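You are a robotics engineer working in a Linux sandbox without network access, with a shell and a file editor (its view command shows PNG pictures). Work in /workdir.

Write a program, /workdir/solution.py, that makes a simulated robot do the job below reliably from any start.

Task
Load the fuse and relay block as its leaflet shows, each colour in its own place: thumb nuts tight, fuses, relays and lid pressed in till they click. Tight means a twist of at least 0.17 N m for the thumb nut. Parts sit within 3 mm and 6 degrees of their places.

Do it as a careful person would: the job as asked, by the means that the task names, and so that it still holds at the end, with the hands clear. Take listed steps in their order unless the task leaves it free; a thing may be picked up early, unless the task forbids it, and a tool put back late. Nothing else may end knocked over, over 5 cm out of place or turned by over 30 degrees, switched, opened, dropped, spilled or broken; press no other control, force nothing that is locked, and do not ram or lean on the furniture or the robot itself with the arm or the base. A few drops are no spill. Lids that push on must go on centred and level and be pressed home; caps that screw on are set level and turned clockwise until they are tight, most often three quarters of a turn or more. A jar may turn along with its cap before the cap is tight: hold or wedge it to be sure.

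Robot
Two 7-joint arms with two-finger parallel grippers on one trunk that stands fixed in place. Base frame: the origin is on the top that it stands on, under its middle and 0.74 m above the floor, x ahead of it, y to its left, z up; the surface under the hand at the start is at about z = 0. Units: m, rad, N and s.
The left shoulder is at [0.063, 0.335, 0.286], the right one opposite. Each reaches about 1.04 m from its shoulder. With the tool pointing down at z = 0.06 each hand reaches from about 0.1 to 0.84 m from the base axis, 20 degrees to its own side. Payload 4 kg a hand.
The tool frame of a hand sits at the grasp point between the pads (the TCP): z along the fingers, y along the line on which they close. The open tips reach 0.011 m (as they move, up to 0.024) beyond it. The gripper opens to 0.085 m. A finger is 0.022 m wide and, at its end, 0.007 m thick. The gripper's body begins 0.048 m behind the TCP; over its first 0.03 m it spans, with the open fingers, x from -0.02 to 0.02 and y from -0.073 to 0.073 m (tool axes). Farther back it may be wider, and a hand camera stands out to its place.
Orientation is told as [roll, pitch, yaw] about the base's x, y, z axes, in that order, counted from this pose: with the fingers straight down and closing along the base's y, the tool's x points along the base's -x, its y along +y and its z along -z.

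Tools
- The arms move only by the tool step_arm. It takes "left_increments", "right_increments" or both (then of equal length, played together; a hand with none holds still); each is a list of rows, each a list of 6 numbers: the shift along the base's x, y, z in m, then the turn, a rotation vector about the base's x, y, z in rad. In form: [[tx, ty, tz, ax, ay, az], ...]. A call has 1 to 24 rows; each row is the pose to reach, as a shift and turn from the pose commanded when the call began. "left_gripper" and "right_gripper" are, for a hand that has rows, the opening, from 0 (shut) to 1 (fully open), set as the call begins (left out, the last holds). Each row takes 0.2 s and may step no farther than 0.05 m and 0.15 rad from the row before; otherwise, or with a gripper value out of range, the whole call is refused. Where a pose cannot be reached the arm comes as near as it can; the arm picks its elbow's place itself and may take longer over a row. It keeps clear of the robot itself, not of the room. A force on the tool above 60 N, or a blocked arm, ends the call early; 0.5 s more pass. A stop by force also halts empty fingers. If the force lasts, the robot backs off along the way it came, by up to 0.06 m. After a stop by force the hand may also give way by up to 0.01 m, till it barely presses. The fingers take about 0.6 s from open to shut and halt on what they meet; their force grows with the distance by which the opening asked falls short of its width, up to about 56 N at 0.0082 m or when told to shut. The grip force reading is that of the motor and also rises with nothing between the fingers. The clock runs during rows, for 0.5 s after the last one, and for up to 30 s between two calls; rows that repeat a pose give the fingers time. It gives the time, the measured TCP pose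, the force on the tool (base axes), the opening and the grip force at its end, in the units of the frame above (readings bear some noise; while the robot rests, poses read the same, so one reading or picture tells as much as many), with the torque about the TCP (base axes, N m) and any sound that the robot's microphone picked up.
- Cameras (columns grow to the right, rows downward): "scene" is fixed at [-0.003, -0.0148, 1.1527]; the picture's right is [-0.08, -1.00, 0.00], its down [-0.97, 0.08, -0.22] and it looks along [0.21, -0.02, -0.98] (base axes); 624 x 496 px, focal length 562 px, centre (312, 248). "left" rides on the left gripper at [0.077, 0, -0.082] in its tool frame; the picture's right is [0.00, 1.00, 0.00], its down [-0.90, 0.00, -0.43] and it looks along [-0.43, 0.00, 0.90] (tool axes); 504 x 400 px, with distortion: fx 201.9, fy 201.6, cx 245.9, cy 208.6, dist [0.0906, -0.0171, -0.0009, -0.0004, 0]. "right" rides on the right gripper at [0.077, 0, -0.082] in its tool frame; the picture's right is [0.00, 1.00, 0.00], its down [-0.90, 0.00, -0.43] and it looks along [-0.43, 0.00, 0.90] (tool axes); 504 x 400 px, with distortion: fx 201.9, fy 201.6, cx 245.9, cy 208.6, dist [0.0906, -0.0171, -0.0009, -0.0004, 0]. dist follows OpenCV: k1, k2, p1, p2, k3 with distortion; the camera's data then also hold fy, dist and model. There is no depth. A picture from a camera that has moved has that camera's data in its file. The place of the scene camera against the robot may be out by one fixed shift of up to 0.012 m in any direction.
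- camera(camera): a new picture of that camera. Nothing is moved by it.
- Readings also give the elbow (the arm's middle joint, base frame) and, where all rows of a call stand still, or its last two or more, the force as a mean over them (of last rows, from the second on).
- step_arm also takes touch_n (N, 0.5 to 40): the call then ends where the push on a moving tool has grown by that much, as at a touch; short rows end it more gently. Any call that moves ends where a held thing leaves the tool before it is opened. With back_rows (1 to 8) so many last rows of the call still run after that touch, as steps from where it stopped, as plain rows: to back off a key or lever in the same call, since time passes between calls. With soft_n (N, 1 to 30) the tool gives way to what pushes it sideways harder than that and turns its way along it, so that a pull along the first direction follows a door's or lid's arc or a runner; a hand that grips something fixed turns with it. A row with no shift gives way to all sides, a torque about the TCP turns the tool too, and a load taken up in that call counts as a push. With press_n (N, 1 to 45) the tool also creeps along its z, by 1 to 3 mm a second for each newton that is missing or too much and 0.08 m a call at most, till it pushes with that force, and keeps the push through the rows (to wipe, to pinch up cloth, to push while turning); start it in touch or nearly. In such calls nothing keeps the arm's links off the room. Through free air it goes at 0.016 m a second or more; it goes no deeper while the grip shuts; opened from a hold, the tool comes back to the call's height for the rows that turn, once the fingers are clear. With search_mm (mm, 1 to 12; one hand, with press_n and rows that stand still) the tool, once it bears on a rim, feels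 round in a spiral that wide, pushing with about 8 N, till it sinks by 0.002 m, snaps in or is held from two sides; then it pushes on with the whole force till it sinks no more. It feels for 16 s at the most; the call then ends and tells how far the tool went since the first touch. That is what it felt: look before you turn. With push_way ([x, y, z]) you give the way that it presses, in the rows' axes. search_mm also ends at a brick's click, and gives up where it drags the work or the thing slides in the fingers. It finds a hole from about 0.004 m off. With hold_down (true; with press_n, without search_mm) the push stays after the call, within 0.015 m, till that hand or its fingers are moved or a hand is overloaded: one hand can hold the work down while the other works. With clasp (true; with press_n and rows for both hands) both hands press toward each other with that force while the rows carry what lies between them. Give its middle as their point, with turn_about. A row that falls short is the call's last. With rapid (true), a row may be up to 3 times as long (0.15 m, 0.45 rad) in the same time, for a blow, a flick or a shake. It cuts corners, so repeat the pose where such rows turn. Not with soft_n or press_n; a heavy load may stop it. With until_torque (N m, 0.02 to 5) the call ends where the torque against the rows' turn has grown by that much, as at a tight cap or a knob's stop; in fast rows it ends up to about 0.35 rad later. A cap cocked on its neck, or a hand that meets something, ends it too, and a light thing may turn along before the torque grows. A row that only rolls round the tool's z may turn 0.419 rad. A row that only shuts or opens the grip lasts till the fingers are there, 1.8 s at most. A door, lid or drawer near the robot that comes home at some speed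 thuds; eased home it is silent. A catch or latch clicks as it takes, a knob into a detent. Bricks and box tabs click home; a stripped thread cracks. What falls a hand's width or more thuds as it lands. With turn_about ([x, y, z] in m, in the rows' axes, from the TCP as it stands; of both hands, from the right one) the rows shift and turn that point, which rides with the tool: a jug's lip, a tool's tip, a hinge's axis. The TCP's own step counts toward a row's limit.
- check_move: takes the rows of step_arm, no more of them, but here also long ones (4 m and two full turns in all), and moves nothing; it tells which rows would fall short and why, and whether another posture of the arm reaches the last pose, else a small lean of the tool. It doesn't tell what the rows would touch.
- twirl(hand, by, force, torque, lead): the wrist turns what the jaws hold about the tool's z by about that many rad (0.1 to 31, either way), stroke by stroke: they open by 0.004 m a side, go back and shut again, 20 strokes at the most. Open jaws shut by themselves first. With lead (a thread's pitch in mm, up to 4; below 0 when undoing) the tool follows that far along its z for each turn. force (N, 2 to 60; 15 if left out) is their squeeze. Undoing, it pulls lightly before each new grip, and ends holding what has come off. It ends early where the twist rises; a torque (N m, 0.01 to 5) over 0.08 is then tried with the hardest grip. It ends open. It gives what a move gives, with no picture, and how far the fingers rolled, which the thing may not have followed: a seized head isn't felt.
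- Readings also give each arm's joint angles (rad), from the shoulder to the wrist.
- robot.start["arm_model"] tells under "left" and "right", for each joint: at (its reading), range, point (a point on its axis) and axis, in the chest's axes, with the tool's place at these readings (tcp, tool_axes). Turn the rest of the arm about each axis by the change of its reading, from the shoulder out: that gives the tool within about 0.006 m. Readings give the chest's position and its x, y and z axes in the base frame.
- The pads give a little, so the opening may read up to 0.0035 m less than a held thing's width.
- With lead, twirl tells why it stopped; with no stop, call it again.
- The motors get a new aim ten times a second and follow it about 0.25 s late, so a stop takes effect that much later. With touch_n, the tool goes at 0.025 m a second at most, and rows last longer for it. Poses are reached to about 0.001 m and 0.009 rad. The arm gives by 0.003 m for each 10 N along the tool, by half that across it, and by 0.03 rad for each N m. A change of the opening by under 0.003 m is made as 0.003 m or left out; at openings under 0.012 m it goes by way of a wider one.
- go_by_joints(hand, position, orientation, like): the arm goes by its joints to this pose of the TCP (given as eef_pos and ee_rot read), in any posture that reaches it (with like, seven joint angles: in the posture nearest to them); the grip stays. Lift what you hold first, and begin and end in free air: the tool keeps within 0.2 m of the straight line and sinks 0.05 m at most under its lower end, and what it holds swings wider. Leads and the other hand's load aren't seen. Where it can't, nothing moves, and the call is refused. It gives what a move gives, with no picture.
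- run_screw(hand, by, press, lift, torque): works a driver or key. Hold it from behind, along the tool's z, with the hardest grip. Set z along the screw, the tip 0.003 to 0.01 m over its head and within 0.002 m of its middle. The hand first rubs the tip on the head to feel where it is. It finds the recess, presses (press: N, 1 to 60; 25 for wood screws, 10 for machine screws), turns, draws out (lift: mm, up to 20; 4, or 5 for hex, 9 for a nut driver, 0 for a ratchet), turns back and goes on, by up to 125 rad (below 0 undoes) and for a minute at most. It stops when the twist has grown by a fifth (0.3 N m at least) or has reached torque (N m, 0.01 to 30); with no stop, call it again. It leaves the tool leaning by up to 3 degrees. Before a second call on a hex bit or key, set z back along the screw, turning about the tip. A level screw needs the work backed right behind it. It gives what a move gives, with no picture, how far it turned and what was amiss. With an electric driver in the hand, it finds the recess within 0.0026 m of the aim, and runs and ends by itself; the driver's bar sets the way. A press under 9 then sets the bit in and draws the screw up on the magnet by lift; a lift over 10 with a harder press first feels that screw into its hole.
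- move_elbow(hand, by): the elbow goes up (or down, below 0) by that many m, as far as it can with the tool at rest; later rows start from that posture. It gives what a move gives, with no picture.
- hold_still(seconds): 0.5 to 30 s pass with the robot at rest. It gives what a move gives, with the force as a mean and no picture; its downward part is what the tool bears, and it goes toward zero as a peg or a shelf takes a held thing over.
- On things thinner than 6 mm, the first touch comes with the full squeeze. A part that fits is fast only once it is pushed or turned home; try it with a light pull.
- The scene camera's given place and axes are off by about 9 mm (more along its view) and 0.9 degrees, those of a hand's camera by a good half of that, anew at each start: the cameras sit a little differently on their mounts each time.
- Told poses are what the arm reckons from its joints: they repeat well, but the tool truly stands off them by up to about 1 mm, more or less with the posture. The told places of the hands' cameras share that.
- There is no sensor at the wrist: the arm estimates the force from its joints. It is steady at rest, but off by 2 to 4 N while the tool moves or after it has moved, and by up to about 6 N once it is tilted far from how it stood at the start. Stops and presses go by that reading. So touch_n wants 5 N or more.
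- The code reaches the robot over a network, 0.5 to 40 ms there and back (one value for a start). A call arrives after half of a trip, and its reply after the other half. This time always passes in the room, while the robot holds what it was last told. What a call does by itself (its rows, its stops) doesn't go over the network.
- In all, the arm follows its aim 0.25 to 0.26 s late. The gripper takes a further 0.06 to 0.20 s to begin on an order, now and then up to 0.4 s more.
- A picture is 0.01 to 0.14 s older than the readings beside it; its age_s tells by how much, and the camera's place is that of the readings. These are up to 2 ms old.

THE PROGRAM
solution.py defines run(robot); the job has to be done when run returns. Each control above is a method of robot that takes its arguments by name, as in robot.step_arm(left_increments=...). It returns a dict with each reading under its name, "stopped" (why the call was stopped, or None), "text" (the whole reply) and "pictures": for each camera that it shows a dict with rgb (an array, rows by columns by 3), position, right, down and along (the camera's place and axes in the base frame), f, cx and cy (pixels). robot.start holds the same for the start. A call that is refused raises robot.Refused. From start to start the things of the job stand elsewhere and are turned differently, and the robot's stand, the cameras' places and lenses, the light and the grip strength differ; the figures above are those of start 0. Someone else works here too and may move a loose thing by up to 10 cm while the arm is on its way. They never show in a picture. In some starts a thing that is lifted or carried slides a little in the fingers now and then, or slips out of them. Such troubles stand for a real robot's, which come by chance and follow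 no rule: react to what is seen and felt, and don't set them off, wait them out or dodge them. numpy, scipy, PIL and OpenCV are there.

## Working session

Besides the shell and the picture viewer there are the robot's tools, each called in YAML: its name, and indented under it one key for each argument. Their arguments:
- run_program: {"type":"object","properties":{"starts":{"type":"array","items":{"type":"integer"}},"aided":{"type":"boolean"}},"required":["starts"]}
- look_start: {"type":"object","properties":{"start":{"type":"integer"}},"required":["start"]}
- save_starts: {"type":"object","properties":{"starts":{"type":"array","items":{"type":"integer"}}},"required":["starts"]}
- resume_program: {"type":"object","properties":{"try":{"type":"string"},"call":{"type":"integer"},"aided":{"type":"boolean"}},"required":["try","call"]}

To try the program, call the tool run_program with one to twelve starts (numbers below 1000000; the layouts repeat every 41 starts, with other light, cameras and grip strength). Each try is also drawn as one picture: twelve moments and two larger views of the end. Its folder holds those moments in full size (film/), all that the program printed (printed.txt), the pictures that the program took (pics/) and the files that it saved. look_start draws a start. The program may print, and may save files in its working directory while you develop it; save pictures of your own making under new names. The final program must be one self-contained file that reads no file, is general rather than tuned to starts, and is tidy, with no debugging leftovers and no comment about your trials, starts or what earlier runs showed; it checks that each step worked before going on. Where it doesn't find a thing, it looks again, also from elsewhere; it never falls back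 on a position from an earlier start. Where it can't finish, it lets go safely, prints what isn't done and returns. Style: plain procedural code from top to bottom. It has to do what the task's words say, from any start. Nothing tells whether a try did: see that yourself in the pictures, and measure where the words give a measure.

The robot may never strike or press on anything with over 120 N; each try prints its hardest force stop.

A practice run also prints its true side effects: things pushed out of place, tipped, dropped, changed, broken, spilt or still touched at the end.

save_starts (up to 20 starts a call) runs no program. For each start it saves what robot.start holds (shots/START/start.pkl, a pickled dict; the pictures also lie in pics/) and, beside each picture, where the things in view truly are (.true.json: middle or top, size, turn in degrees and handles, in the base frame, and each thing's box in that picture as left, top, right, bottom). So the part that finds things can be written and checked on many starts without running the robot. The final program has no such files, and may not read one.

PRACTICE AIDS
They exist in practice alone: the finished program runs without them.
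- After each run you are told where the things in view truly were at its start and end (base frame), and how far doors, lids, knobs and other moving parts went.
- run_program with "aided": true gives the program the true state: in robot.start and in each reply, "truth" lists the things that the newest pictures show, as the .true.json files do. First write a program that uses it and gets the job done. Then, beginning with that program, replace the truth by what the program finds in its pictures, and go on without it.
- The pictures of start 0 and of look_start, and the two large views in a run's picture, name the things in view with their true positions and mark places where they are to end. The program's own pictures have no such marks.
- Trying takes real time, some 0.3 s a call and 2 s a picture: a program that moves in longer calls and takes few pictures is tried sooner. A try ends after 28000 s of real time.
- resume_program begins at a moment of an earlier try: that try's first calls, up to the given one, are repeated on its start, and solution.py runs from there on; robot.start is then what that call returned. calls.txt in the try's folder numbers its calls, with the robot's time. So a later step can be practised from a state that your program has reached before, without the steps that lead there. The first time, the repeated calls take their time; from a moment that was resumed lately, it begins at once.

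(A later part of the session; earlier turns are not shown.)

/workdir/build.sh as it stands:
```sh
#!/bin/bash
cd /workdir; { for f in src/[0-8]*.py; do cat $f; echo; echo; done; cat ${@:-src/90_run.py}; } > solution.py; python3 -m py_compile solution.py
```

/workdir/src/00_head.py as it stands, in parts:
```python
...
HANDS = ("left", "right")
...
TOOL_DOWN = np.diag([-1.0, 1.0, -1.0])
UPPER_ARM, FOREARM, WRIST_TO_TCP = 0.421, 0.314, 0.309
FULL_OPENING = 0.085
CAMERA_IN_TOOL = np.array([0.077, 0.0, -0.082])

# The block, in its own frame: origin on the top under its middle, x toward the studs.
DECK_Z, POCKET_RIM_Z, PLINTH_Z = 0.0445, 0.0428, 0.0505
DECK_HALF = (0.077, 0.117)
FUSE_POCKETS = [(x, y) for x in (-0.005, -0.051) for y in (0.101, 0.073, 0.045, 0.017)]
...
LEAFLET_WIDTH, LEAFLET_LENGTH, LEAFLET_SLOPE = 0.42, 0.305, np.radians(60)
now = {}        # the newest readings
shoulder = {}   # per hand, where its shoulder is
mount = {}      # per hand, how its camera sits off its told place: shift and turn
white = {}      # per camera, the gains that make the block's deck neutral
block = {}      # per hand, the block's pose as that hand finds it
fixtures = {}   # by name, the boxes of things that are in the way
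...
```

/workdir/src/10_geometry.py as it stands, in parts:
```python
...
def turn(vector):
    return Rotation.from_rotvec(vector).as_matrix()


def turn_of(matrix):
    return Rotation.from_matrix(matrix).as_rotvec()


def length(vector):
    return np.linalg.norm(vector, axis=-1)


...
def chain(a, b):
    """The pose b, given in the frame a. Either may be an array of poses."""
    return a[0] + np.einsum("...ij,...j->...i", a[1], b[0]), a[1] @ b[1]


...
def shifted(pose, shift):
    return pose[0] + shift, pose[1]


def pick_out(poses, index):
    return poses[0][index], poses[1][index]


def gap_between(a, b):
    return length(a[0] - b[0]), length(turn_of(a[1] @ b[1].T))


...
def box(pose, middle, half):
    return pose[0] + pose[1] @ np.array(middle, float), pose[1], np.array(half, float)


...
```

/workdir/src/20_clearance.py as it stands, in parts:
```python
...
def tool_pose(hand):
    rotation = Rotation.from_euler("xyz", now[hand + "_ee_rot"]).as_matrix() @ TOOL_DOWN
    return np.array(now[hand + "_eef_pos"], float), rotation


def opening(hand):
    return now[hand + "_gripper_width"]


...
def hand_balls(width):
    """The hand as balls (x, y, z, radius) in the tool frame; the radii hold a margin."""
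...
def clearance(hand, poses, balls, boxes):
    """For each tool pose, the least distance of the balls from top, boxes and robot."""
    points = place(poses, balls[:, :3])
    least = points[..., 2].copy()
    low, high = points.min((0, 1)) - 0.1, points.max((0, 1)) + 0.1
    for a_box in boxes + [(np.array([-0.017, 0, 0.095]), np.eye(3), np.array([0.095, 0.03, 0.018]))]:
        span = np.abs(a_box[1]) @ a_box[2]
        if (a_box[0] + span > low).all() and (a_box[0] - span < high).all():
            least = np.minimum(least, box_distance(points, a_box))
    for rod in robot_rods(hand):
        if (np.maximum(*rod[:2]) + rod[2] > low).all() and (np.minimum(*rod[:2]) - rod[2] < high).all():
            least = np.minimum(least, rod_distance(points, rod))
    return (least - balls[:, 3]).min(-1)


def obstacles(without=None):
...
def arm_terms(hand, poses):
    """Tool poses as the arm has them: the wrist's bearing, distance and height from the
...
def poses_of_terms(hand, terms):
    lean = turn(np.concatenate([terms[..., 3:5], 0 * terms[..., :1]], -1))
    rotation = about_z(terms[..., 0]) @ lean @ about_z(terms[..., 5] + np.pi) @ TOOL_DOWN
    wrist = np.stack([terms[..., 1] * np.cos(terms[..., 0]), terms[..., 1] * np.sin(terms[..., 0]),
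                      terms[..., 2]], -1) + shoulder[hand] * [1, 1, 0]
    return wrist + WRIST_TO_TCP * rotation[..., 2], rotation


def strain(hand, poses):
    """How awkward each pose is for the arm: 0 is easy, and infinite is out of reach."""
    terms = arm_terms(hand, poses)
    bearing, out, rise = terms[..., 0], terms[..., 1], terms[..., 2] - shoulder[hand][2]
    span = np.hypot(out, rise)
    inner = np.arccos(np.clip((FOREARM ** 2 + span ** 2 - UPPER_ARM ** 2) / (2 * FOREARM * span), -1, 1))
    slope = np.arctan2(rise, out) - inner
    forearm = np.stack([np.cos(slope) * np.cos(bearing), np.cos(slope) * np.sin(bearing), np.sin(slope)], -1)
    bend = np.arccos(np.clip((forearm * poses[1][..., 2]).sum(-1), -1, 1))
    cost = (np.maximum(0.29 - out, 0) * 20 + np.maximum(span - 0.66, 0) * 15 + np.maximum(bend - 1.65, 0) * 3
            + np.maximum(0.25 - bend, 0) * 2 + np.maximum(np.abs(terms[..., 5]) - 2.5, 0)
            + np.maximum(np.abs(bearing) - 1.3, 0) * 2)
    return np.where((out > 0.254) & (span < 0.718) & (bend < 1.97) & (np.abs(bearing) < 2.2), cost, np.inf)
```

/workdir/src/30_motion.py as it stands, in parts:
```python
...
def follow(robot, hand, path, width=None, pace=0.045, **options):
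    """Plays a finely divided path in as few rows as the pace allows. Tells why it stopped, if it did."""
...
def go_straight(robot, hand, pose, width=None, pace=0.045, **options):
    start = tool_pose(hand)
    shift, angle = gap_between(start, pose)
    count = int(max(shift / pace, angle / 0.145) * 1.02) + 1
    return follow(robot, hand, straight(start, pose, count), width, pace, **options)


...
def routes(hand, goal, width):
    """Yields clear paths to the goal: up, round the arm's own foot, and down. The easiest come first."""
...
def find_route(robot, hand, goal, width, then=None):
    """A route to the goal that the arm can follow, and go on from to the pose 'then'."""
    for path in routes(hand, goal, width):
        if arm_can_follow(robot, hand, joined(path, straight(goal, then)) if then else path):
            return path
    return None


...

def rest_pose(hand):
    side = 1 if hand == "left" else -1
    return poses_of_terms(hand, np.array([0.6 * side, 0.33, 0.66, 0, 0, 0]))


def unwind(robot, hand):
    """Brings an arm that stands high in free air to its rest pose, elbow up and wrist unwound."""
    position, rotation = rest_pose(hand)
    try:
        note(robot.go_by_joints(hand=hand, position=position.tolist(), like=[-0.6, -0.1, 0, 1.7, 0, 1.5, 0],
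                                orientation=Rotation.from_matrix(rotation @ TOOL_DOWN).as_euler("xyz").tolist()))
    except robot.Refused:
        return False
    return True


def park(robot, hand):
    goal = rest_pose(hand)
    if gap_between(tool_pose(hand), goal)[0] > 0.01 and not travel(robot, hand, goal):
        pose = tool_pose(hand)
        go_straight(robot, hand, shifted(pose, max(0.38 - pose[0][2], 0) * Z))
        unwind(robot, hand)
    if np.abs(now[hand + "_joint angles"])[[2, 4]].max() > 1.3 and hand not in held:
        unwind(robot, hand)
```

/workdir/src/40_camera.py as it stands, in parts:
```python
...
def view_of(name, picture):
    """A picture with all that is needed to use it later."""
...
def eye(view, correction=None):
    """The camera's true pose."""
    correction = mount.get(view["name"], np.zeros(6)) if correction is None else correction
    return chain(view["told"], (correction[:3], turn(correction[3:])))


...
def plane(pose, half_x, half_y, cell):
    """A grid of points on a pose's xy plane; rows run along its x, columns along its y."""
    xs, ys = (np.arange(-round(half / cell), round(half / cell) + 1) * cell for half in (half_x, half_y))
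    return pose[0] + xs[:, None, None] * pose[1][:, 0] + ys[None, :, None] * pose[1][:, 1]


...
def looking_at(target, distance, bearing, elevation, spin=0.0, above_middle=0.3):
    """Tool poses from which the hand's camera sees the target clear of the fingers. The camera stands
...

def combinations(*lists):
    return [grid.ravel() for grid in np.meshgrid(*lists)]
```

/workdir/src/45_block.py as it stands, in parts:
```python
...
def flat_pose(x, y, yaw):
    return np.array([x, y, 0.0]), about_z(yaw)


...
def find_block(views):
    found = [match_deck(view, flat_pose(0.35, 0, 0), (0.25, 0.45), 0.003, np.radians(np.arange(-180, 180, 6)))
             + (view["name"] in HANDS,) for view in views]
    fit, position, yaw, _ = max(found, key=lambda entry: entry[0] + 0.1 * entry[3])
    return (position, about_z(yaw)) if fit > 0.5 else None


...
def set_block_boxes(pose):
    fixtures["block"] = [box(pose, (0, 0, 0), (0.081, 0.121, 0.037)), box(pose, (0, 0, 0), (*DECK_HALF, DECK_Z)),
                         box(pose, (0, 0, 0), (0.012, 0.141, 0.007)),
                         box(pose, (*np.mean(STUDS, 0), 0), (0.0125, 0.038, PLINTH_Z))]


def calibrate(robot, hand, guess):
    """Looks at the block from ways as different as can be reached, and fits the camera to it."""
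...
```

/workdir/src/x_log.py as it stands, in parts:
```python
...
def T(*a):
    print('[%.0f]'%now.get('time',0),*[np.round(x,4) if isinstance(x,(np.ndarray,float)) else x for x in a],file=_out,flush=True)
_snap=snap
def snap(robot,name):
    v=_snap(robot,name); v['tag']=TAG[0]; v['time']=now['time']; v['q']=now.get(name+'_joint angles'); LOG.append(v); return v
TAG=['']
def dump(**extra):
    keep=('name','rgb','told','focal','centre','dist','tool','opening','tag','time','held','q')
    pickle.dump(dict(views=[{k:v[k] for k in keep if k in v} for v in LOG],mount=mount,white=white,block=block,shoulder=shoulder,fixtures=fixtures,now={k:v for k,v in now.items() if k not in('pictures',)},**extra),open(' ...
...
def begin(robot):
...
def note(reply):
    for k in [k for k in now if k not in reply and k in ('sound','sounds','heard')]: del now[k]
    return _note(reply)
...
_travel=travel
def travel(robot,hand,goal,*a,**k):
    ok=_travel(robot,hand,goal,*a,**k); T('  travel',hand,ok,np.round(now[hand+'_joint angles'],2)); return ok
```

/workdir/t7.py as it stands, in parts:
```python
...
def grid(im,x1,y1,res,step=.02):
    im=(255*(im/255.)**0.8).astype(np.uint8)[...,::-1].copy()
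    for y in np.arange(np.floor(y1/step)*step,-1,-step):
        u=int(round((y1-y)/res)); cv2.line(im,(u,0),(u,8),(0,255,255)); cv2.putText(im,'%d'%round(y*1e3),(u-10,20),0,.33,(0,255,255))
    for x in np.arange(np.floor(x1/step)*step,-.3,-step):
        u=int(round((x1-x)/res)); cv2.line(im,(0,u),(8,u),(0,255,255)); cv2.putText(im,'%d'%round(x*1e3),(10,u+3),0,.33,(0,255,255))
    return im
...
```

```bash
cd /workdir && cat runs/013*/trace.txt | cut -c1-200 | sed 's/ M \[[^]]*\]//;s/ w 0.0[0-9]* [0-9.]* |//' | grep -v 'travel.*True'
```

```text
[96] shut p [ 149.3 -119.5   25.7] F [-1.1, 0.3, 0.6] 
[106] put p [ 462.1 -580.1   26.4] F [0.5, -0.1, -1.0] 
[113] at p [ 447.4 -579.2   24.2] F [-1.5, 0.4, -0.8] 
[114] shut p [ 447.3 -579.    24.4] F [-1.1, 0.1, -0.7] 
[115] up p [ 446.9 -580.2  145.5] F [-2.5, -2.1, -2.4] 
[120] near p [ 290.8 -181.6   89.4] F [1.5, -1.9, 0.2] 
[120] [([0.276, -0.181, 0.065], -91.0, 0, [0.046, 0.084])]
[120] blade tips at deck when tcp z [ 290.6018 -182.097    86.2631]
[121] down p [ 290.7 -181.4   86.9] F [0.8, -1.2, 0.1] 
[122] down p [ 290.6 -181.6   84.9] F [1.1, -1.6, -0.7] 
[123] down p [ 291.3 -181.7   82.9] F [0.9, -1.4, -0.8] 
[124] down p [ 291.3 -181.5   81.1] F [0.6, -1.2, -0.6] 
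[124] down p [ 290.7 -181.4   79.4] F [-1.4, -0.8, 0.6] 
[125] down p [ 290.1 -181.4   78.4] F [-2.0, -0.2, 3.0] 
[126] down p [ 290.3 -181.2   77.6] F [-2.5, 0.1, 7.0] 
[126] down p [ 290.4 -181.1   77.5] F [-2.7, 0.2, 11.0] 
[127] down p [ 290.4 -181.2   76.2] F [-3.5, 0.1, 12.9] 
[127] [([0.276, -0.181, 0.052], -90.0, 2, [0.033, 0.071])]
[129] open p [ 290.4 -181.2   76.2] F [-1.0, -0.4, -0.5] 
[129] [([0.276, -0.181, 0.052], -90.0, 2, [0.033, 0.071])]
[134] touch p [ 273.5 -180.7   94.9] F [-0.6, -0.2, -0.3] stopped in row 9 (right hand): the force on the tool changed by as much as was asked; the commanded pose n
[134] press p [ 274.  -180.7   94.7] F [-1.2, -0.2, 5.7] 
[135] press p [ 273.7 -180.6   94.4] F [-3.4, -0.4, 10.1] 
[136] press p [ 273.7 -180.2   93.9] F [-4.0, -0.3, 15.7] 
[136] press p [ 273.3 -179.6   92.8] F [-4.0, 0.6, 18.3] 
[137] press p [ 273.4 -179.2   92.5] F [-4.9, -0.2, 25.6] 
[138] press p [ 273.6 -179.3   89.9] F [-5.3, 0.0, 24.6] 
[139] press p [ 273.6 -179.5   88.8] F [-5.5, -0.9, 26.9] heard: snap
[139] press p [ 273.4 -179.6   88.7] F [-5.9, -1.7, 33.7] 
[140] press p [ 273.4 -179.8   88.5] F [-6.2, -2.7, 40.4] 
[141] press p [ 273.4 -180.    88.4] F [-6.4, -3.7, 47.1] 
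[142] press p [ 273.3 -180.    88.3] F [-6.4, -5.6, 50.9] 
[142] [([0.275, -0.18, 0.046], -90.0, 0, [0.027, 0.065])]
[158] shut p [137.1 -25.2  25.7] F [-0.6, -0.1, 0.9] 
[166] put p [ 464.2 -580.1   25.7] F [-1.1, 0.6, 1.4] 
[171] at p [ 447.7 -579.1   21.4] F [-1.0, -0.1, -0.5] 
[172] shut p [ 447.3 -579.    22. ] F [-1.6, -0.4, -0.6] 
[173] up p [ 446.6 -580.6  143. ] F [-0.7, 0.1, -1.2] 
[180] near p [270.5   1.6  87.3] F [0.1, -0.5, 0.3] 
[180] [([0.27, -0.017, 0.066], 89.0, 0, [0.048, 0.083])]
[180] blade tips at deck when tcp z [270.9314   1.9634  84.198 ]
[181] down p [270.5   1.8  85.7] F [1.0, -0.1, 0.3] 
[182] down p [270.1   1.5  83.3] F [1.2, -0.2, 0.6] 
[183] down p [270.5   1.9  82. ] F [1.6, -0.4, 0.5] 
[183] down p [270.3   2.3  79.1] F [2.3, -0.3, 1.0] 
[184] down p [270.3   1.3  77.6] F [2.2, 0.0, 0.5] 
[185] down p [270.5   1.3  75.8] F [1.8, -0.1, 1.0] 
[186] down p [270.5   1.7  74. ] F [1.4, -0.8, 2.9] 
[186] down p [270.5   1.7  72.8] F [1.3, -1.0, 4.2] 
[187] down p [270.5   1.8  71.6] F [1.5, -1.1, 6.6] 
[188] down p [270.5   1.7  69.7] F [0.5, -1.5, 7.1] 
[188] down p [270.5   1.7  69.3] F [0.3, -2.3, 11.0] 
[189] down p [270.5   1.7  69.3] F [0.2, -2.8, 13.8] 
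[189] [([0.271, -0.017, 0.048], 90.0, 1, [0.03, 0.065])]
[191] open p [270.5   1.8  69.2] F [0.7, -0.8, 1.5] 
[191] [([0.271, -0.017, 0.048], 90.0, 0, [0.03, 0.065])]
[196] touch p [271.4 -18.5  88. ] F [-2.1, -0.7, 1.4] stopped in row 12 (right hand): the force on the tool changed by as much as was asked; the commanded pose now l
[197] press p [271.5 -18.1  88. ] F [-2.2, -1.2, 6.0] 
[198] press p [271.7 -17.7  87.4] F [-2.4, -1.7, 9.1] 
[198] press p [271.  -18.   86.5] F [-3.3, -3.3, 13.5] 
[199] press p [270.8 -17.8  86.3] F [-3.7, -3.8, 15.7] 
[200] press p [271.  -18.   82.2] F [-1.1, -2.1, 10.7] heard: snap
[200] press p [270.9 -18.1  81.9] F [-2.3, -3.0, 15.3] 
[201] press p [270.9 -18.1  81.8] F [-2.8, -4.0, 21.0] 
[202] press p [270.9 -18.   81.8] F [-3.2, -5.0, 26.0] 
[203] press p [270.8 -18.   81.7] F [-3.7, -6.1, 31.1] 
[203] press p [270.8 -18.   81.7] F [-4.1, -7.1, 36.1] 
[204] press p [270.8 -18.1  81.6] F [-4.6, -8.2, 41.3] 
[205] press p [270.8 -18.   81.6] F [-5.0, -9.2, 46.3] 
[206] press p [270.8 -18.   81.6] F [-5.2, -10.2, 51.3] 
[206] [([0.27, -0.017, 0.042], 90.0, 0, [0.025, 0.059])]
[218] shut p [ 174.5 -205.2   52.9] F [-1.5, -1.1, 5.4] stops so far: 1, the hardest at 60 N stopped in row 1 (left hand): the force on the tool passed its limit at 
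[223] put p [147.4  95.4  25.2] F [-3.0, -1.6, 1.3] stops so far: 1, the hardest at 60 N
[228] at p [162.2  95.5  25.4] F [0.2, -2.2, 3.6] stops so far: 1, the hardest at 60 N
[230] shut p [161.9  95.3  25.2] F [-0.1, -1.3, 3.6] stops so far: 1, the hardest at 60 N
[231] up p [162.8  95.3 145.4] F [-0.5, -2.6, 3.0] stops so far: 1, the hardest at 60 N
[235] near p [ 212.7 -131.3   89.2] F [-1.2, -0.5, 1.6] stops so far: 1, the hardest at 60 N
[235] [([0.275, -0.18, 0.046], -90.0, 0, [0.027, 0.065])]
[235] blade tips at deck when tcp z [ 211.6902 -130.9268   86.2631]
[236] down p [ 212.8 -130.9   87.9] F [-1.2, -0.6, 1.4] stops so far: 1, the hardest at 60 N
[237] down p [ 212.6 -131.    85.6] F [-1.1, -0.5, 2.0] stops so far: 1, the hardest at 60 N
[237] down p [ 212.8 -130.7   83.5] F [-1.2, 0.0, 1.6] stops so far: 1, the hardest at 60 N
[238] down p [ 212.5 -130.7   81.3] F [-1.3, -0.2, 2.3] stops so far: 1, the hardest at 60 N
[239] down p [ 212.7 -130.6   80.4] F [-1.8, -0.3, 1.4] stops so far: 1, the hardest at 60 N
[240] down p [ 212.8 -131.2   77.5] F [-1.4, 0.3, 1.3] stops so far: 1, the hardest at 60 N
[240] down p [ 212.7 -131.5   75.3] F [-0.9, -0.1, 1.6] stops so far: 1, the hardest at 60 N
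[241] down p [ 212.7 -131.6   74.2] F [-0.9, 0.1, 1.8] stops so far: 1, the hardest at 60 N
[242] down p [ 212.6 -131.8   71.6] F [-0.4, 0.1, 1.4] stops so far: 1, the hardest at 60 N
[242] down p [ 212.5 -131.7   69.7] F [-0.4, -0.2, 1.6] stops so far: 1, the hardest at 60 N
[243] down p [ 212.9 -131.    67.5] F [-0.3, -0.7, 2.2] stops so far: 1, the hardest at 60 N
[244] down p [ 213.5 -131.1   66.3] F [1.7, -0.4, 3.8] stops so far: 1, the hardest at 60 N
[244] down p [ 213.7 -131.1   65.9] F [1.6, 0.4, 5.8] stops so far: 1, the hardest at 60 N
[245] down p [ 214.5 -131.5   64.3] F [2.2, 1.2, 7.6] stops so far: 1, the hardest at 60 N
[245] [([0.275, -0.18, 0.046], -90.0, 0, [0.027, 0.065])]
[247] open p [ 215.  -130.6   63.5] F [0.0, 3.0, -1.0] stops so far: 1, the hardest at 60 N
[247] [([0.275, -0.18, 0.046], -90.0, 0, [0.027, 0.065])]
[254] touch p [ 225.5 -130.7   68.5] F [-1.3, -1.7, 1.8] stops so far: 1, the hardest at 60 N
[255] press p [ 225.3 -130.6   66.4] F [-0.4, -2.3, 2.2] stops so far: 1, the hardest at 60 N
[256] press p [ 225.6 -130.6   64.3] F [-0.4, -1.8, 2.5] stops so far: 1, the hardest at 60 N
[257] press p [ 225.6 -130.6   62.4] F [-0.8, -2.4, 3.0] stops so far: 1, the hardest at 60 N
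[257] press p [ 225.5 -130.6   60.9] F [-0.7, -2.7, 3.6] stops so far: 1, the hardest at 60 N
[258] press p [ 225.5 -130.6   60.9] F [-1.2, -0.9, 7.7] stops so far: 1, the hardest at 60 N
[259] press p [ 225.5 -130.6   60.9] F [-1.1, 0.1, 11.9] stops so far: 1, the hardest at 60 N
[260] press p [ 225.5 -130.6   60.9] F [-1.3, 1.6, 15.8] stops so far: 1, the hardest at 60 N
[260] press p [ 225.5 -130.7   60.9] F [-1.5, 2.8, 19.9] stops so far: 1, the hardest at 60 N
[261] press p [ 225.5 -130.7   60.9] F [-1.7, 4.1, 24.2] stops so far: 1, the hardest at 60 N
[262] press p [ 225.5 -130.7   60.9] F [-1.9, 5.2, 28.1] stops so far: 1, the hardest at 60 N
[262] press p [ 225.5 -130.7   60.9] F [-2.1, 6.6, 32.1] stops so far: 1, the hardest at 60 N
[263] press p [ 225.5 -130.7   60.9] F [-2.2, 7.8, 36.2] stops so far: 1, the hardest at 60 N
[264] press p [ 225.5 -130.7   60.9] F [-2.5, 9.0, 40.2] stops so far: 1, the hardest at 60 N
[264] press p [ 225.5 -130.7   60.9] F [-2.5, 10.1, 44.0] stops so far: 1, the hardest at 60 N
[265] press p [ 225.5 -130.7   60.9] F [-2.7, 11.4, 48.1] stops so far: 1, the hardest at 60 N
[266] [([0.275, -0.18, 0.046], -90.0, 0, [0.027, 0.065])]
```

```bash
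cd /workdir
python3 - <<'E'
s=open('/workdir/src/10_geometry.py').read()
s+='''

def crosses(start, end, a_box):
    """Whether the lines from start to end pass through the box."""
    a, b = (start - a_box[0]) @ a_box[1], (end - a_box[0]) @ a_box[1]
    way = np.where(b == a, 1e-12, b - a)
    enter, leave = (-np.sign(way) * a_box[2] - a) / way, (np.sign(way) * a_box[2] - a) / way
    return np.maximum(enter.max(-1), 0) < np.minimum(leave.min(-1), 1)


def combinations(*lists):
    return [grid.ravel() for grid in np.meshgrid(*lists)]
'''
open('/workdir/src/10_geometry.py','w').write(s)
s=open('/workdir/src/40_camera.py').read()
s=s[:s.index('\n\ndef combinations')]
s+='''

def sight_blockers():
    feet = [(shoulder[hand] * [1, 1, 0], np.eye(3), np.array([0.048, 0.048, 0.35])) for hand in HANDS]
    return feet + POST + [a_box for group in fixtures.values() for a_box in group]


def sight_quality(poses, points):
    """How well a hand's camera sees each point from each tool pose: 1 from straight above at 0.2 m."""
    position, rotation = chain(poses, (CAMERA_IN_TOOL, CAMERA_AXES))
    local = (points - position[:, None]) @ rotation
    across, down = np.abs(local[..., 0]) / np.abs(local[..., 2]), local[..., 1] / np.abs(local[..., 2])
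    seen = (local[..., 2] > 0) & (down > -0.78) & (((across < 0.95) & (down < 0.08)) | ((across < 0.2) & (down < 0.45)))
    for a_box in sight_blockers():
        seen &= ~crosses(position[:, None], points, a_box)
    return seen * 0.2 * (position[:, None, 2] - points[:, 2]) / length(local) ** 2


def free_for_looking(hand, poses):
    usable = strain(hand, poses) < 1.0
    if usable.any():
        usable[usable] = clearance(hand, pick_out(poses, usable), hand_balls(FULL_OPENING), obstacles()) > 0.02
    return pick_out(poses, usable)


def survey(robot, middle, half, enough):
    """Pictures of the top within a rectangle, from places chosen to show all of it, most of it twice."""
    points = plane((middle * [1, 1, 0] + 0.01 * Z, np.eye(3)), *half, 0.03).reshape(-1, 3)
    x, y, bearing, elevation, spin = combinations(
        *(middle[k] + np.linspace(-1, 1, 4 + 3 * k) * max(half[k] - 0.05, 0.05) for k in (0, 1)),
        np.radians(np.arange(0, 360, 45)), np.radians([65, 85]), [0, np.pi])
    candidates = looking_at(np.stack([x, y, 0 * x], 1), 0.33, bearing + np.random.uniform(-0.4, 0.4), elevation, spin)
    poses = {hand: free_for_looking(hand, candidates) for hand in HANDS}
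    quality = {hand: np.minimum(sight_quality(poses[hand], points), 0.45) for hand in HANDS}
    wanted, chosen, views = np.ones(len(points)), {hand: [] for hand in HANDS}, []
    for _ in range(16):
        gains = {hand: quality[hand] @ wanted / (1 + strain(hand, poses[hand])) for hand in HANDS if len(quality[hand])}
        hand = max(gains, key=lambda name: gains[name].max())
        if gains[hand].max() < enough * len(points):
            break
        chosen[hand].append(int(gains[hand].argmax()))
        wanted *= 1 - 1.7 * quality[hand][chosen[hand][-1]]
        quality[hand][gap_between(poses[hand], pick_out(poses[hand], chosen[hand][-1]))[0] < 0.08] = 0
    for hand in HANDS:
        for k in sorted(chosen[hand], key=lambda k: arm_terms(hand, poses[hand])[k, 0]):
            if travel(robot, hand, pick_out(poses[hand], k), FULL_OPENING):
                views.append(snap(robot, hand))
        park(robot, hand)
    return views
'''
open('/workdir/src/40_camera.py','w').write(s)
s=open('/workdir/src/10_geometry.py').read()
s=s.replace('length(turn_of(a[1] @ b[1].T))','length(turn_of(a[1] @ np.swapaxes(b[1], -1, -2)))')
open('/workdir/src/10_geometry.py','w').write(s)
s=open('/workdir/src/00_head.py').read()
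s=s.replace('''CAMERA_IN_TOOL = np.array([0.077, 0.0, -0.082])
''','''CAMERA_IN_TOOL = np.array([0.077, 0.0, -0.082])
CAMERA_AXES = np.array([[0, -0.903, -0.43], [1, 0, 0], [0, -0.43, 0.903]])
POST = [(np.array([-0.017, 0, 0.095]), np.eye(3), np.array([0.095, 0.03, 0.018])),
        (np.zeros(3), np.eye(3), np.array([0.036, 0.036, 0.3]))]
''')
open('/workdir/src/00_head.py','w').write(s)
s=open('/workdir/src/20_clearance.py').read()
s=s.replace("boxes + [(np.array([-0.017, 0, 0.095]), np.eye(3), np.array([0.095, 0.03, 0.018]))]","boxes + POST")
a=s.index('    cost = (np.maximum(0.29')
s=s[:a]+'''    upper = np.arctan2(out * 1.0 - FOREARM * np.cos(slope), rise - FOREARM * np.sin(slope))
    cost = (np.maximum(0.29 - out, 0) * 20 + np.maximum(span - 0.66, 0) * 15 + np.maximum(bend - 1.65, 0) * 3
            + np.maximum(0.25 - bend, 0) * 2 + np.maximum(np.abs(terms[..., 5]) - 2.5, 0)
            + np.maximum(np.abs(bearing) - 1.3, 0) * 2 + np.maximum(0.2 - upper, 0) * 2)
    inward = bearing * (-1 if hand == "left" else 1)
    behind_post = (inward > 1.45) & (out * np.sin(inward) > 0.17)
    return np.where((out > 0.254) & (span < 0.718) & (bend < 1.97) & (np.abs(bearing) < 2.2) & ~behind_post,
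                    cost, np.inf)
'''.replace('out * 1.0','out')
open('/workdir/src/20_clearance.py','w').write(s)
s=open('/workdir/src/30_motion.py').read()
a=s.index('def travel(')
s=s[:a]+'''def rest_pose(hand):
    return poses_of_terms(hand, np.array([0.8 if hand == "left" else -0.8, 0.41, 0.64, 0, 0, 0]))


def unwind(robot, hand):
    """Lifts the hand, and sets the arm straight by its joints: elbow up, camera outward."""
    terms = arm_terms(hand, tool_pose(hand))
    terms[:5] = np.clip(terms[0], -1.2, 1.2), 0.41, 0.66, 0, 0
    for path in routes(hand, poses_of_terms(hand, terms), opening(hand)):
        follow(robot, hand, path)
        break
    if tool_pose(hand)[0][2] < 0.2:
        go_straight(robot, hand, shifted(tool_pose(hand), 0.15 * Z))
    terms[5] = 0
    position, rotation = poses_of_terms(hand, terms)
    like = [terms[0] * (-1 if hand == "left" else 1), 0.25, 0, 1.4, 0, 1.5, 0]
    try:
        note(robot.go_by_joints(hand=hand, position=position.tolist(), like=like,
                                orientation=Rotation.from_matrix(rotation @ TOOL_DOWN).as_euler("xyz").tolist()))
    except robot.Refused:
        note(robot.move_elbow(hand=hand, by=0.3))


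def contorted(hand):
    joints = np.abs(now[hand + "_joint angles"])
    return joints[2] > 0.9 or joints[4] > 1.3


def travel(robot, hand, goal, width=None, then=None):
    """Takes the hand to the goal through free air. Tells whether it got there."""
    wide = opening(hand) if width is None else max(width, opening(hand))
    path = find_route(robot, hand, goal, wide, then)
    if path is None and contorted(hand):
        unwind(robot, hand)
        path = find_route(robot, hand, goal, wide, then)
    if path is None or follow(robot, hand, path, width):
        return False
    shift, angle = gap_between(tool_pose(hand), goal)
    if shift > 0.003 or angle > 0.03:
        go_straight(robot, hand, goal)
        shift, angle = gap_between(tool_pose(hand), goal)
    return shift < 0.004 and angle < 0.04


def park(robot, hand):
    if gap_between(tool_pose(hand), rest_pose(hand))[0] > 0.01:
        if not travel(robot, hand, rest_pose(hand)) or contorted(hand):
            unwind(robot, hand)
            travel(robot, hand, rest_pose(hand))
'''
open('/workdir/src/30_motion.py','w').write(s)
s=open('/workdir/src/x_log.py').read()
s+='''
_unwind=unwind
def unwind(robot,hand):
    q=np.round(now[hand+'_joint angles'],2); _unwind(robot,hand); T('  unwind',hand,q,np.round(now[hand+'_joint angles'],2))
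'''
s=s.replace("v=_snap(robot,name);","r=robot.camera(camera=name); v=view_of(name,r['pictures'][name]); v['truth']=r.get('truth');").replace("'held','q')","'held','q','truth')")
open('/workdir/src/x_log.py','w').write(s)
E
cat > src/x_e4.py <<'E'
def run(robot):
    vs=begin(robot)
    fixtures['unknown']=[box(flat_pose(0.75,0,0),(0,0,0),(0.25,0.8,0.15))]
    for h in HANDS: park(robot,h)
    TAG[0]='scene'; vs.append(snap(robot,'scene'))
    g=find_block(vs)
    set_block_boxes(g); del fixtures['unknown']
    sl=LEAFLET_SLOPE
    fixtures['leaflet']=[box(chain(g,(np.array([.2,0,0]),turn(-sl*Y))),(LEAFLET_LENGTH/2,0,-.05),(LEAFLET_LENGTH/2,.215,.05))]
    fixtures['wall']=[box(g,(0.57,0,0),(0.1,1,1))]
    for h in HANDS:
        TAG[0]='cal'; ok=calibrate(robot,h,g); T(h,len(ok),mount.get(h)*1e3,block[h][0],turn_of(block[h][1]),white[h])
        park(robot,h)
    TAG[0]='survey'; t=time.time(); V=survey(robot,g[0]+[0.03,0,0],(0.36,0.66),0.006); T(len(V),time.time()-t)
    TAG[0]='leaflet'
    p=looking_at(g[0]+[.225,-.137,.043],.17,np.pi,np.radians(62))
    for h in HANDS[::-1]:
        if strain(h,p)<2 and travel(robot,h,p): snap(robot,h); park(robot,h); break
    dump()
E
./build.sh src/x_log.py src/x_e4.py
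```

```text
(no output)
```

run_program:
  starts: [0,3,7,17,19,28]
  aided: true

```text
start 0: the program ran to its end; ended at 184 s after 128 calls; force stops 0; side effects: none; picture: runs/014_start0/film.png
truly, at the start (base frame, m): main fuse middle [0.191, 0.16, 0.007], turned -92.0 degrees; maxi fuse middle [0.336, -0.247, 0.005], turned -104.0 degrees; maxi fuse middle [0.381, -0.243, 0.005], turned -26.0 degrees; maxi fuse middle [0.287, -0.231, 0.012], turned -17.0 degrees; maxi fuse middle [0.142, -0.028, 0.005], turned 160.0 degrees; maxi fuse middle [0.301, -0.565, 0.005], turned -152.0 degrees; maxi fuse middle [0.417, -0.147, 0.005], turned 164.0 degrees; maxi fuse middle [0.432, -0.214, 0.005], turned 139.0 degrees; plug-in relay middle [0.162, -0.214, 0.011], turned -172.0 degrees; plug-in relay middle [0.215, -0.24, 0.011], turned 1.0 degrees; plug-in relay middle [0.429, -0.084, 0.011], turned -87.0 degrees; plug-in relay middle [0.144, -0.127, 0.011], turned 146.0 degrees; plug-in relay middle [0.096, -0.218, 0.011], turned -91.0 degrees; thumb nut middle [0.105, 0.031, 0.013], turned 160.0 degrees; thumb nut middle [0.314, 0.055, 0.013], turned -111.0 degrees; fuse block lid middle [0.435, 0.311, 0.036], turned -126.0 degrees
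truly, at the end (base frame, m): main fuse middle [0.191, 0.16, 0.007], turned -92.0 degrees; maxi fuse middle [0.336, -0.247, 0.005], turned -104.0 degrees; maxi fuse middle [0.381, -0.243, 0.005], turned -26.0 degrees; maxi fuse middle [0.287, -0.231, 0.012], turned -17.0 degrees; maxi fuse middle [0.142, -0.028, 0.005], turned 160.0 degrees; maxi fuse middle [0.301, -0.565, 0.005], turned -152.0 degrees; maxi fuse middle [0.053, -0.45, 0.005], turned -35.0 degrees; maxi fuse middle [0.417, -0.147, 0.005], turned 164.0 degrees; maxi fuse middle [0.432, -0.214, 0.005], turned 139.0 degrees; plug-in relay middle [0.162, -0.214, 0.011], turned -172.0 degrees; plug-in relay middle [0.215, -0.24, 0.011], turned 1.0 degrees; plug-in relay middle [0.429, -0.084, 0.011], turned -87.0 degrees; plug-in relay middle [0.144, -0.127, 0.011], turned 146.0 degrees; plug-in relay middle [0.212, -0.601, 0.011], turned -110.0 degrees; plug-in relay middle [0.096, -0.218, 0.011], turned -91.0 degrees; thumb nut middle [0.105, 0.031, 0.013], turned 160.0 degrees

start 3: the program ran to its end; ended at 181 s after 128 calls; force stops 0; side effects: none; picture: runs/014_start3/film.png
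truly, at the start (base frame, m): main fuse middle [0.261, 0.543, 0.007], turned -28.0 degrees; maxi fuse middle [0.468, 0.053, 0.005], turned -8.0 degrees; maxi fuse middle [0.097, 0.048, 0.005], turned -102.0 degrees; maxi fuse middle [0.431, 0.164, 0.005], turned 11.0 degrees; maxi fuse middle [0.306, -0.34, 0.005], turned 22.0 degrees; maxi fuse middle [0.356, -0.273, 0.005], turned -132.0 degrees; maxi fuse middle [0.21, -0.269, 0.005], turned 63.0 degrees; maxi fuse middle [0.175, 0.247, 0.005], turned 7.0 degrees; maxi fuse middle [0.6, -0.11, 0.005], turned -87.0 degrees; plug-in relay middle [0.491, -0.332, 0.011], turned -15.0 degrees; plug-in relay middle [0.62, -0.162, 0.011], turned -86.0 degrees; plug-in relay middle [0.2, 0.048, 0.011], turned 7.0 degrees; plug-in relay middle [0.497, -0.26, 0.011], turned 98.0 degrees; plug-in relay middle [0.118, -0.082, 0.011], turned 174.0 degrees; thumb nut middle [0.183, 0.386, 0.013], turned 50.0 degrees; fuse block lid middle [0.443, 0.512, 0.036], turned -91.0 degrees
truly, at the end (base frame, m): main fuse middle [0.261, 0.543, 0.007], turned -28.0 degrees; maxi fuse middle [0.468, 0.053, 0.005], turned -8.0 degrees; maxi fuse middle [0.097, 0.048, 0.005], turned -102.0 degrees; maxi fuse middle [0.306, -0.34, 0.005], turned 22.0 degrees; maxi fuse middle [0.356, -0.273, 0.005], turned -132.0 degrees; maxi fuse middle [0.21, -0.269, 0.005], turned 63.0 degrees; maxi fuse middle [0.175, 0.247, 0.005], turned 7.0 degrees; maxi fuse middle [0.6, -0.11, 0.005], turned -87.0 degrees; plug-in relay middle [0.491, -0.332, 0.011], turned -15.0 degrees; plug-in relay middle [0.62, -0.162, 0.011], turned -86.0 degrees; plug-in relay middle [0.2, 0.048, 0.011], turned 7.0 degrees; plug-in relay middle [0.497, -0.26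, 0.011], turned 98.0 degrees; plug-in relay middle [0.118, -0.082, 0.011], turned 174.0 degrees; plug-in relay middle [0.137, -0.237, 0.011], turned 70.0 degrees; thumb nut middle [0.123, 0.228, 0.013], turned -34.0 degrees; thumb nut middle [0.183, 0.386, 0.013], turned 50.0 degrees

start 7: the program ran to its end; ended at 166 s after 128 calls; force stops 0; side effects: none; picture: runs/014_start7/film.png
truly, at the start (base frame, m): main fuse middle [0.22, 0.462, 0.007], turned 110.0 degrees; maxi fuse middle [0.187, -0.093, 0.005], turned -10.0 degrees; maxi fuse middle [0.137, 0.109, 0.005], turned 110.0 degrees; maxi fuse middle [0.211, 0.091, 0.005], turned -174.0 degrees; maxi fuse middle [0.094, -0.164, 0.005], turned 115.0 degrees; maxi fuse middle [0.547, -0.281, 0.005], turned 83.0 degrees; maxi fuse middle [0.228, 0.002, 0.005], turned -90.0 degrees; maxi fuse middle [0.563, -0.246, 0.005], turned -47.0 degrees; maxi fuse middle [0.206, 0.253, 0.005], turned 18.0 degrees; plug-in relay middle [0.464, 0.061, 0.011], turned -95.0 degrees; plug-in relay middle [0.455, -0.001, 0.011], turned 151.0 degrees; plug-in relay middle [0.593, -0.143, 0.011], turned 32.0 degrees; plug-in relay middle [0.417, -0.078, 0.025], turned -90.0 degrees; plug-in relay middle [0.399, -0.291, 0.011], turned -142.0 degrees; plug-in relay middle [0.329, -0.314, 0.011], turned -109.0 degrees; thumb nut middle [0.449, 0.191, 0.013], turned 173.0 degrees
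truly, at the end (base frame, m): main fuse middle [0.22, 0.462, 0.007], turned 110.0 degrees; maxi fuse middle [0.187, -0.093, 0.005], turned -10.0 degrees; maxi fuse middle [0.137, 0.109, 0.005], turned 110.0 degrees; maxi fuse middle [0.211, 0.091, 0.005], turned -174.0 degrees; maxi fuse middle [0.094, -0.164, 0.005], turned 115.0 degrees; maxi fuse middle [0.547, -0.281, 0.005], turned 83.0 degrees; maxi fuse middle [0.228, 0.002, 0.005], turned -90.0 degrees; maxi fuse middle [0.563, -0.246, 0.005], turned -47.0 degrees; maxi fuse middle [0.206, 0.253, 0.005], turned 18.0 degrees; plug-in relay middle [0.464, 0.061, 0.011], turned -95.0 degrees; plug-in relay middle [0.455, -0.001, 0.011], turned 151.0 degrees; plug-in relay middle [0.593, -0.143, 0.011], turned 32.0 degrees; plug-in relay middle [0.417, -0.078, 0.025], turned -90.0 degrees; plug-in relay middle [0.399, -0.291, 0.011], turned -142.0 degrees; plug-in relay middle [0.329, -0.314, 0.011], turned -109.0 degrees; thumb nut middle [0.449, 0.191, 0.013], turned 173.0 degrees

start 17: the program ran to its end; ended at 171 s after 121 calls; force stops 0; side effects: none; picture: runs/014_start17/film.png
truly, at the start (base frame, m): main fuse middle [0.363, 0.264, 0.007], turned 130.0 degrees; maxi fuse middle [0.101, -0.247, 0.005], turned -145.0 degrees; maxi fuse middle [0.18, 0.071, 0.005], turned 159.0 degrees; maxi fuse middle [0.19, -0.099, 0.005], turned -42.0 degrees; maxi fuse middle [0.445, -0.062, 0.005], turned 0.0 degrees; maxi fuse middle [0.219, -0.005, 0.005], turned 176.0 degrees; maxi fuse middle [0.169, -0.3, 0.005], turned 141.0 degrees; maxi fuse middle [0.327, -0.086, 0.01], turned -86.0 degrees; maxi fuse middle [0.454, 0.006, 0.005], turned -54.0 degrees; plug-in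 relay middle [0.454, 0.067, 0.011], turned -9.0 degrees; plug-in relay middle [0.617, -0.267, 0.011], turned 41.0 degrees; plug-in relay middle [0.149, -0.029, 0.011], turned 176.0 degrees; plug-in relay middle [0.391, -0.381, 0.011], turned -158.0 degrees; plug-in relay middle [0.375, -0.105, 0.011], turned -66.0 degrees; plug-in relay middle [0.53, -0.21, 0.011], turned -148.0 degrees; thumb nut middle [0.072, 0.239, 0.013], turned -176.0 degrees
truly, at the end (base frame, m): main fuse middle [0.363, 0.264, 0.007], turned 130.0 degrees; maxi fuse middle [0.101, -0.247, 0.005], turned -145.0 degrees; maxi fuse middle [0.18, 0.071, 0.005], turned 159.0 degrees; maxi fuse middle [0.19, -0.099, 0.005], turned -42.0 degrees; maxi fuse middle [0.445, -0.062, 0.005], turned 0.0 degrees; maxi fuse middle [0.219, -0.005, 0.005], turned 176.0 degrees; maxi fuse middle [0.169, -0.3, 0.005], turned 141.0 degrees; maxi fuse middle [0.327, -0.086, 0.01], turned -86.0 degrees; maxi fuse middle [0.454, 0.006, 0.005], turned -54.0 degrees; plug-in relay middle [0.454, 0.067, 0.011], turned -9.0 degrees; plug-in relay middle [0.617, -0.267, 0.011], turned 41.0 degrees; plug-in relay middle [0.149, -0.029, 0.011], turned 176.0 degrees; plug-in relay middle [0.391, -0.381, 0.011], turned -158.0 degrees; plug-in relay middle [0.375, -0.105, 0.011], turned -66.0 degrees; plug-in relay middle [0.53, -0.21, 0.011], turned -148.0 degrees; thumb nut middle [0.072, 0.239, 0.013], turned -176.0 degrees

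start 19: the program ran to its end; ended at 181 s after 129 calls; force stops 0; side effects: none; picture: runs/014_start19/film.png
truly, at the start (base frame, m): main fuse middle [0.464, 0.029, 0.007], turned 107.0 degrees; maxi fuse middle [0.463, -0.484, 0.005], turned -69.0 degrees; maxi fuse middle [0.391, -0.204, 0.005], turned 51.0 degrees; maxi fuse middle [0.167, -0.031, 0.005], turned 161.0 degrees; maxi fuse middle [0.439, -0.076, 0.005], turned -138.0 degrees; maxi fuse middle [0.643, -0.358, 0.005], turned 158.0 degrees; maxi fuse middle [0.068, -0.173, 0.005], turned 16.0 degrees; maxi fuse middle [0.235, -0.181, 0.005], turned -104.0 degrees; maxi fuse middle [0.173, -0.262, 0.005], turned -27.0 degrees; plug-in relay middle [0.482, -0.136, 0.011], turned -70.0 degrees; plug-in relay middle [0.121, -0.091, 0.011], turned 5.0 degrees; plug-in relay middle [0.483, -0.212, 0.011], turned 176.0 degrees; plug-in relay middle [0.176, -0.411, 0.011], turned -40.0 degrees; plug-in relay middle [0.273, -0.517, 0.011], turned 164.0 degrees; plug-in relay middle [0.321, -0.199, 0.014], turned -58.0 degrees; thumb nut middle [0.394, 0.137, 0.013], turned 166.0 degrees
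truly, at the end (base frame, m): main fuse middle [0.464, 0.029, 0.007], turned 107.0 degrees; maxi fuse middle [0.463, -0.484, 0.005], turned -69.0 degrees; maxi fuse middle [0.391, -0.204, 0.005], turned 51.0 degrees; maxi fuse middle [0.167, -0.031, 0.005], turned 161.0 degrees; maxi fuse middle [0.439, -0.076, 0.005], turned -138.0 degrees; maxi fuse middle [0.643, -0.358, 0.005], turned 158.0 degrees; maxi fuse middle [0.068, -0.173, 0.005], turned 16.0 degrees; maxi fuse middle [0.235, -0.181, 0.005], turned -104.0 degrees; maxi fuse middle [0.173, -0.262, 0.005], turned -27.0 degrees; plug-in relay middle [0.482, -0.136, 0.011], turned -70.0 degrees; plug-in relay middle [0.121, -0.091, 0.011], turned 5.0 degrees; plug-in relay middle [0.483, -0.212, 0.011], turned 176.0 degrees; plug-in relay middle [0.176, -0.411, 0.011], turned -40.0 degrees; plug-in relay middle [0.273, -0.517, 0.011], turned 164.0 degrees; plug-in relay middle [0.321, -0.199, 0.014], turned -58.0 degrees; thumb nut middle [0.394, 0.137, 0.013], turned 166.0 degrees

start 28: the program ran to its end; ended at 169 s after 128 calls; force stops 0; side effects: none; picture: runs/014_start28/film.png
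truly, at the start (base frame, m): main fuse middle [0.184, -0.018, 0.007], turned 173.0 degrees; maxi fuse middle [0.556, -0.541, 0.005], turned -98.0 degrees; maxi fuse middle [0.328, -0.629, 0.005], turned 84.0 degrees; maxi fuse middle [0.392, -0.306, 0.005], turned -153.0 degrees; maxi fuse middle [0.453, -0.308, 0.005], turned 83.0 degrees; maxi fuse middle [0.496, -0.246, 0.005], turned -17.0 degrees; maxi fuse middle [0.153, -0.174, 0.005], turned -93.0 degrees; maxi fuse middle [0.188, -0.348, 0.005], turned -90.0 degrees; maxi fuse middle [0.31, -0.303, 0.006], turned -86.0 degrees; plug-in relay middle [0.428, -0.236, 0.011], turned 149.0 degrees; plug-in relay middle [0.4, -0.586, 0.011], turned 172.0 degrees; plug-in relay middle [0.469, -0.121, 0.011], turned 32.0 degrees; plug-in relay middle [0.642, -0.536, 0.011], turned -117.0 degrees; plug-in relay middle [0.606, -0.441, 0.011], turned -18.0 degrees; thumb nut middle [0.086, 0.155, 0.013], turned -113.0 degrees; thumb nut middle [0.141, 0.28, 0.013], turned -133.0 degrees
truly, at the end (base frame, m): main fuse middle [0.184, -0.018, 0.007], turned 173.0 degrees; maxi fuse middle [0.556, -0.541, 0.005], turned -98.0 degrees; maxi fuse middle [0.328, -0.629, 0.005], turned 84.0 degrees; maxi fuse middle [0.392, -0.306, 0.005], turned -153.0 degrees; maxi fuse middle [0.453, -0.308, 0.005], turned 83.0 degrees; maxi fuse middle [0.496, -0.246, 0.005], turned -17.0 degrees; maxi fuse middle [0.153, -0.174, 0.005], turned -93.0 degrees; maxi fuse middle [0.188, -0.348, 0.005], turned -90.0 degrees; maxi fuse middle [0.31, -0.303, 0.006], turned -86.0 degrees; plug-in relay middle [0.138, -0.451, 0.011], turned 119.0 degrees; plug-in relay middle [0.428, -0.236, 0.011], turned 149.0 degrees; plug-in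 relay middle [0.4, -0.586, 0.011], turned 172.0 degrees; plug-in relay middle [0.469, -0.121, 0.011], turned 32.0 degrees; plug-in relay middle [0.642, -0.536, 0.011], turned -117.0 degrees; plug-in relay middle [0.606, -0.441, 0.011], turned -18.0 degrees; thumb nut middle [0.086, 0.155, 0.013], turned -113.0 degrees
```

```bash
cd /workdir; for d in runs/014*; do echo $d; grep -v 'travel.*True' $d/trace.txt | cut -c1-210; done
```

```text
runs/014_start0
[46] left 8 [ 2.1759 -1.8317  2.3362 12.2837  0.4313  0.1606] [ 0.2747 -0.0909  0.    ] [ 0.      0.     -0.0005] [1.1194 1.1364 1.1719]
[55]   unwind left [-0.05  0.33  1.04  1.53 -0.28  1.44  0.31] [-0.81  0.23 -0.    1.45 -0.    1.46  0.  ]
[87] right 8 [-0.659   5.1895 -3.9633 17.512  -5.9106  8.7442] [ 0.2754 -0.0913  0.    ] [ 0.      0.     -0.0082] [0.8982 0.9317 0.9868]
[169] 16 53.4572
runs/014_start17
[49] left 8 [-1.5136 -4.5311  9.4807 -4.2935  1.284   4.9463] [0.3246 0.0602 0.    ] [0.     0.     0.0073] [0.9259 0.9146 0.8902]
[86] right 8 [ 2.3011 -2.3149 -1.4482  2.074   1.3487 -9.2002] [0.3243 0.0599 0.    ] [ 0.      0.     -0.0043] [1.0345 0.9772 0.9434]
[155] 15 44.6947
runs/014_start19
[24]   unwind right [ 1.75 -0.29  2.4   1.52  0.2   1.42 -0.15] [-0.8   0.23 -0.01  1.45  0.    1.46 -0.01]
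[57] left 8 [ 2.5904  4.8277  6.4488 -3.9291 -3.1333 -3.2988] [ 0.3245 -0.04    0.    ] [0.     0.     0.0019] [1.2712 1.2448 1.2245]
[92] right 8 [ 1.0764 -0.3724  4.6536 -6.5879  1.6686  2.6023] [ 0.3238 -0.0396  0.    ] [ 0.      0.     -0.0015] [1.0949 1.0791 1.0274]
[165]   unwind right [-0.09  0.32  1.    1.52 -0.27  1.44  0.3 ] [-0.83  0.24 -0.03  1.44  0.01  1.46 -0.01]
[166] 16 47.4832
runs/014_start28
[12]   unwind left [-0.12  0.3   0.92  1.53 -0.24  1.43  0.26] [-0.81  0.24 -0.01  1.44  0.    1.47 -0.  ]
[45] left 8 [-0.1482  2.5354 -2.6351 -1.9999 -7.3994  0.7902] [ 0.3249 -0.1396  0.    ] [ 0.      0.     -0.0033] [0.9091 0.8876 0.8929]
[75] right 8 [ 5.9848 -3.8997 -3.7771 -4.6375 -8.7037  4.2032] [ 0.3244 -0.1391  0.    ] [0.     0.     0.0024] [0.8772 0.8571 0.8696]
[153]   unwind right [-0.03  0.35  1.1   1.53 -0.32  1.46  0.34] [-0.82  0.24 -0.02  1.44  0.    1.47 -0.  ]
[153] 15 48.6658
runs/014_start3
[16]   unwind left [ 1.73 -0.29  2.4   1.52  0.19  1.41 -0.14] [-0.79  0.24  0.02  1.44 -0.    1.46  0.01]
[50] left 8 [-3.4462 -2.3809  6.7521  0.9169 -4.7399  0.7211] [0.3248 0.1599 0.    ] [0.     0.     0.0054] [1.107  1.0753 1.0909]
[84] right 8 [  0.0285   1.6782  -1.3136   4.7999   2.9708 -14.2148] [0.3253 0.1594 0.    ] [0.     0.     0.0053] [0.9404 0.9375 0.9804]
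[164] 15 50.2914
runs/014_start7
[16]   unwind right [-0.01  0.37  1.14  1.52 -0.34  1.47  0.36] [-0.82  0.24 -0.03  1.44  0.    1.46 -0.01]
[42] left 8 [-1.6515  3.5092 -6.3968 -1.8883 10.8879 -5.575 ] [0.3237 0.1592 0.    ] [0.     0.     0.0032] [0.9709 0.9554 1.0033]
[76] right 8 [ 3.829  -1.798   0.789   2.7025 -4.9451  2.4323] [0.3241 0.1592 0.    ] [ 0.      0.     -0.0057] [1.1029 1.087  1.1236]
[90]   unwind right [-1.56  0.46 -1.17  1.48  0.42  1.48 -0.41] [-0.84  0.24 -0.05  1.44  0.01  1.46 -0.  ]
[148] 15 42.1828
```

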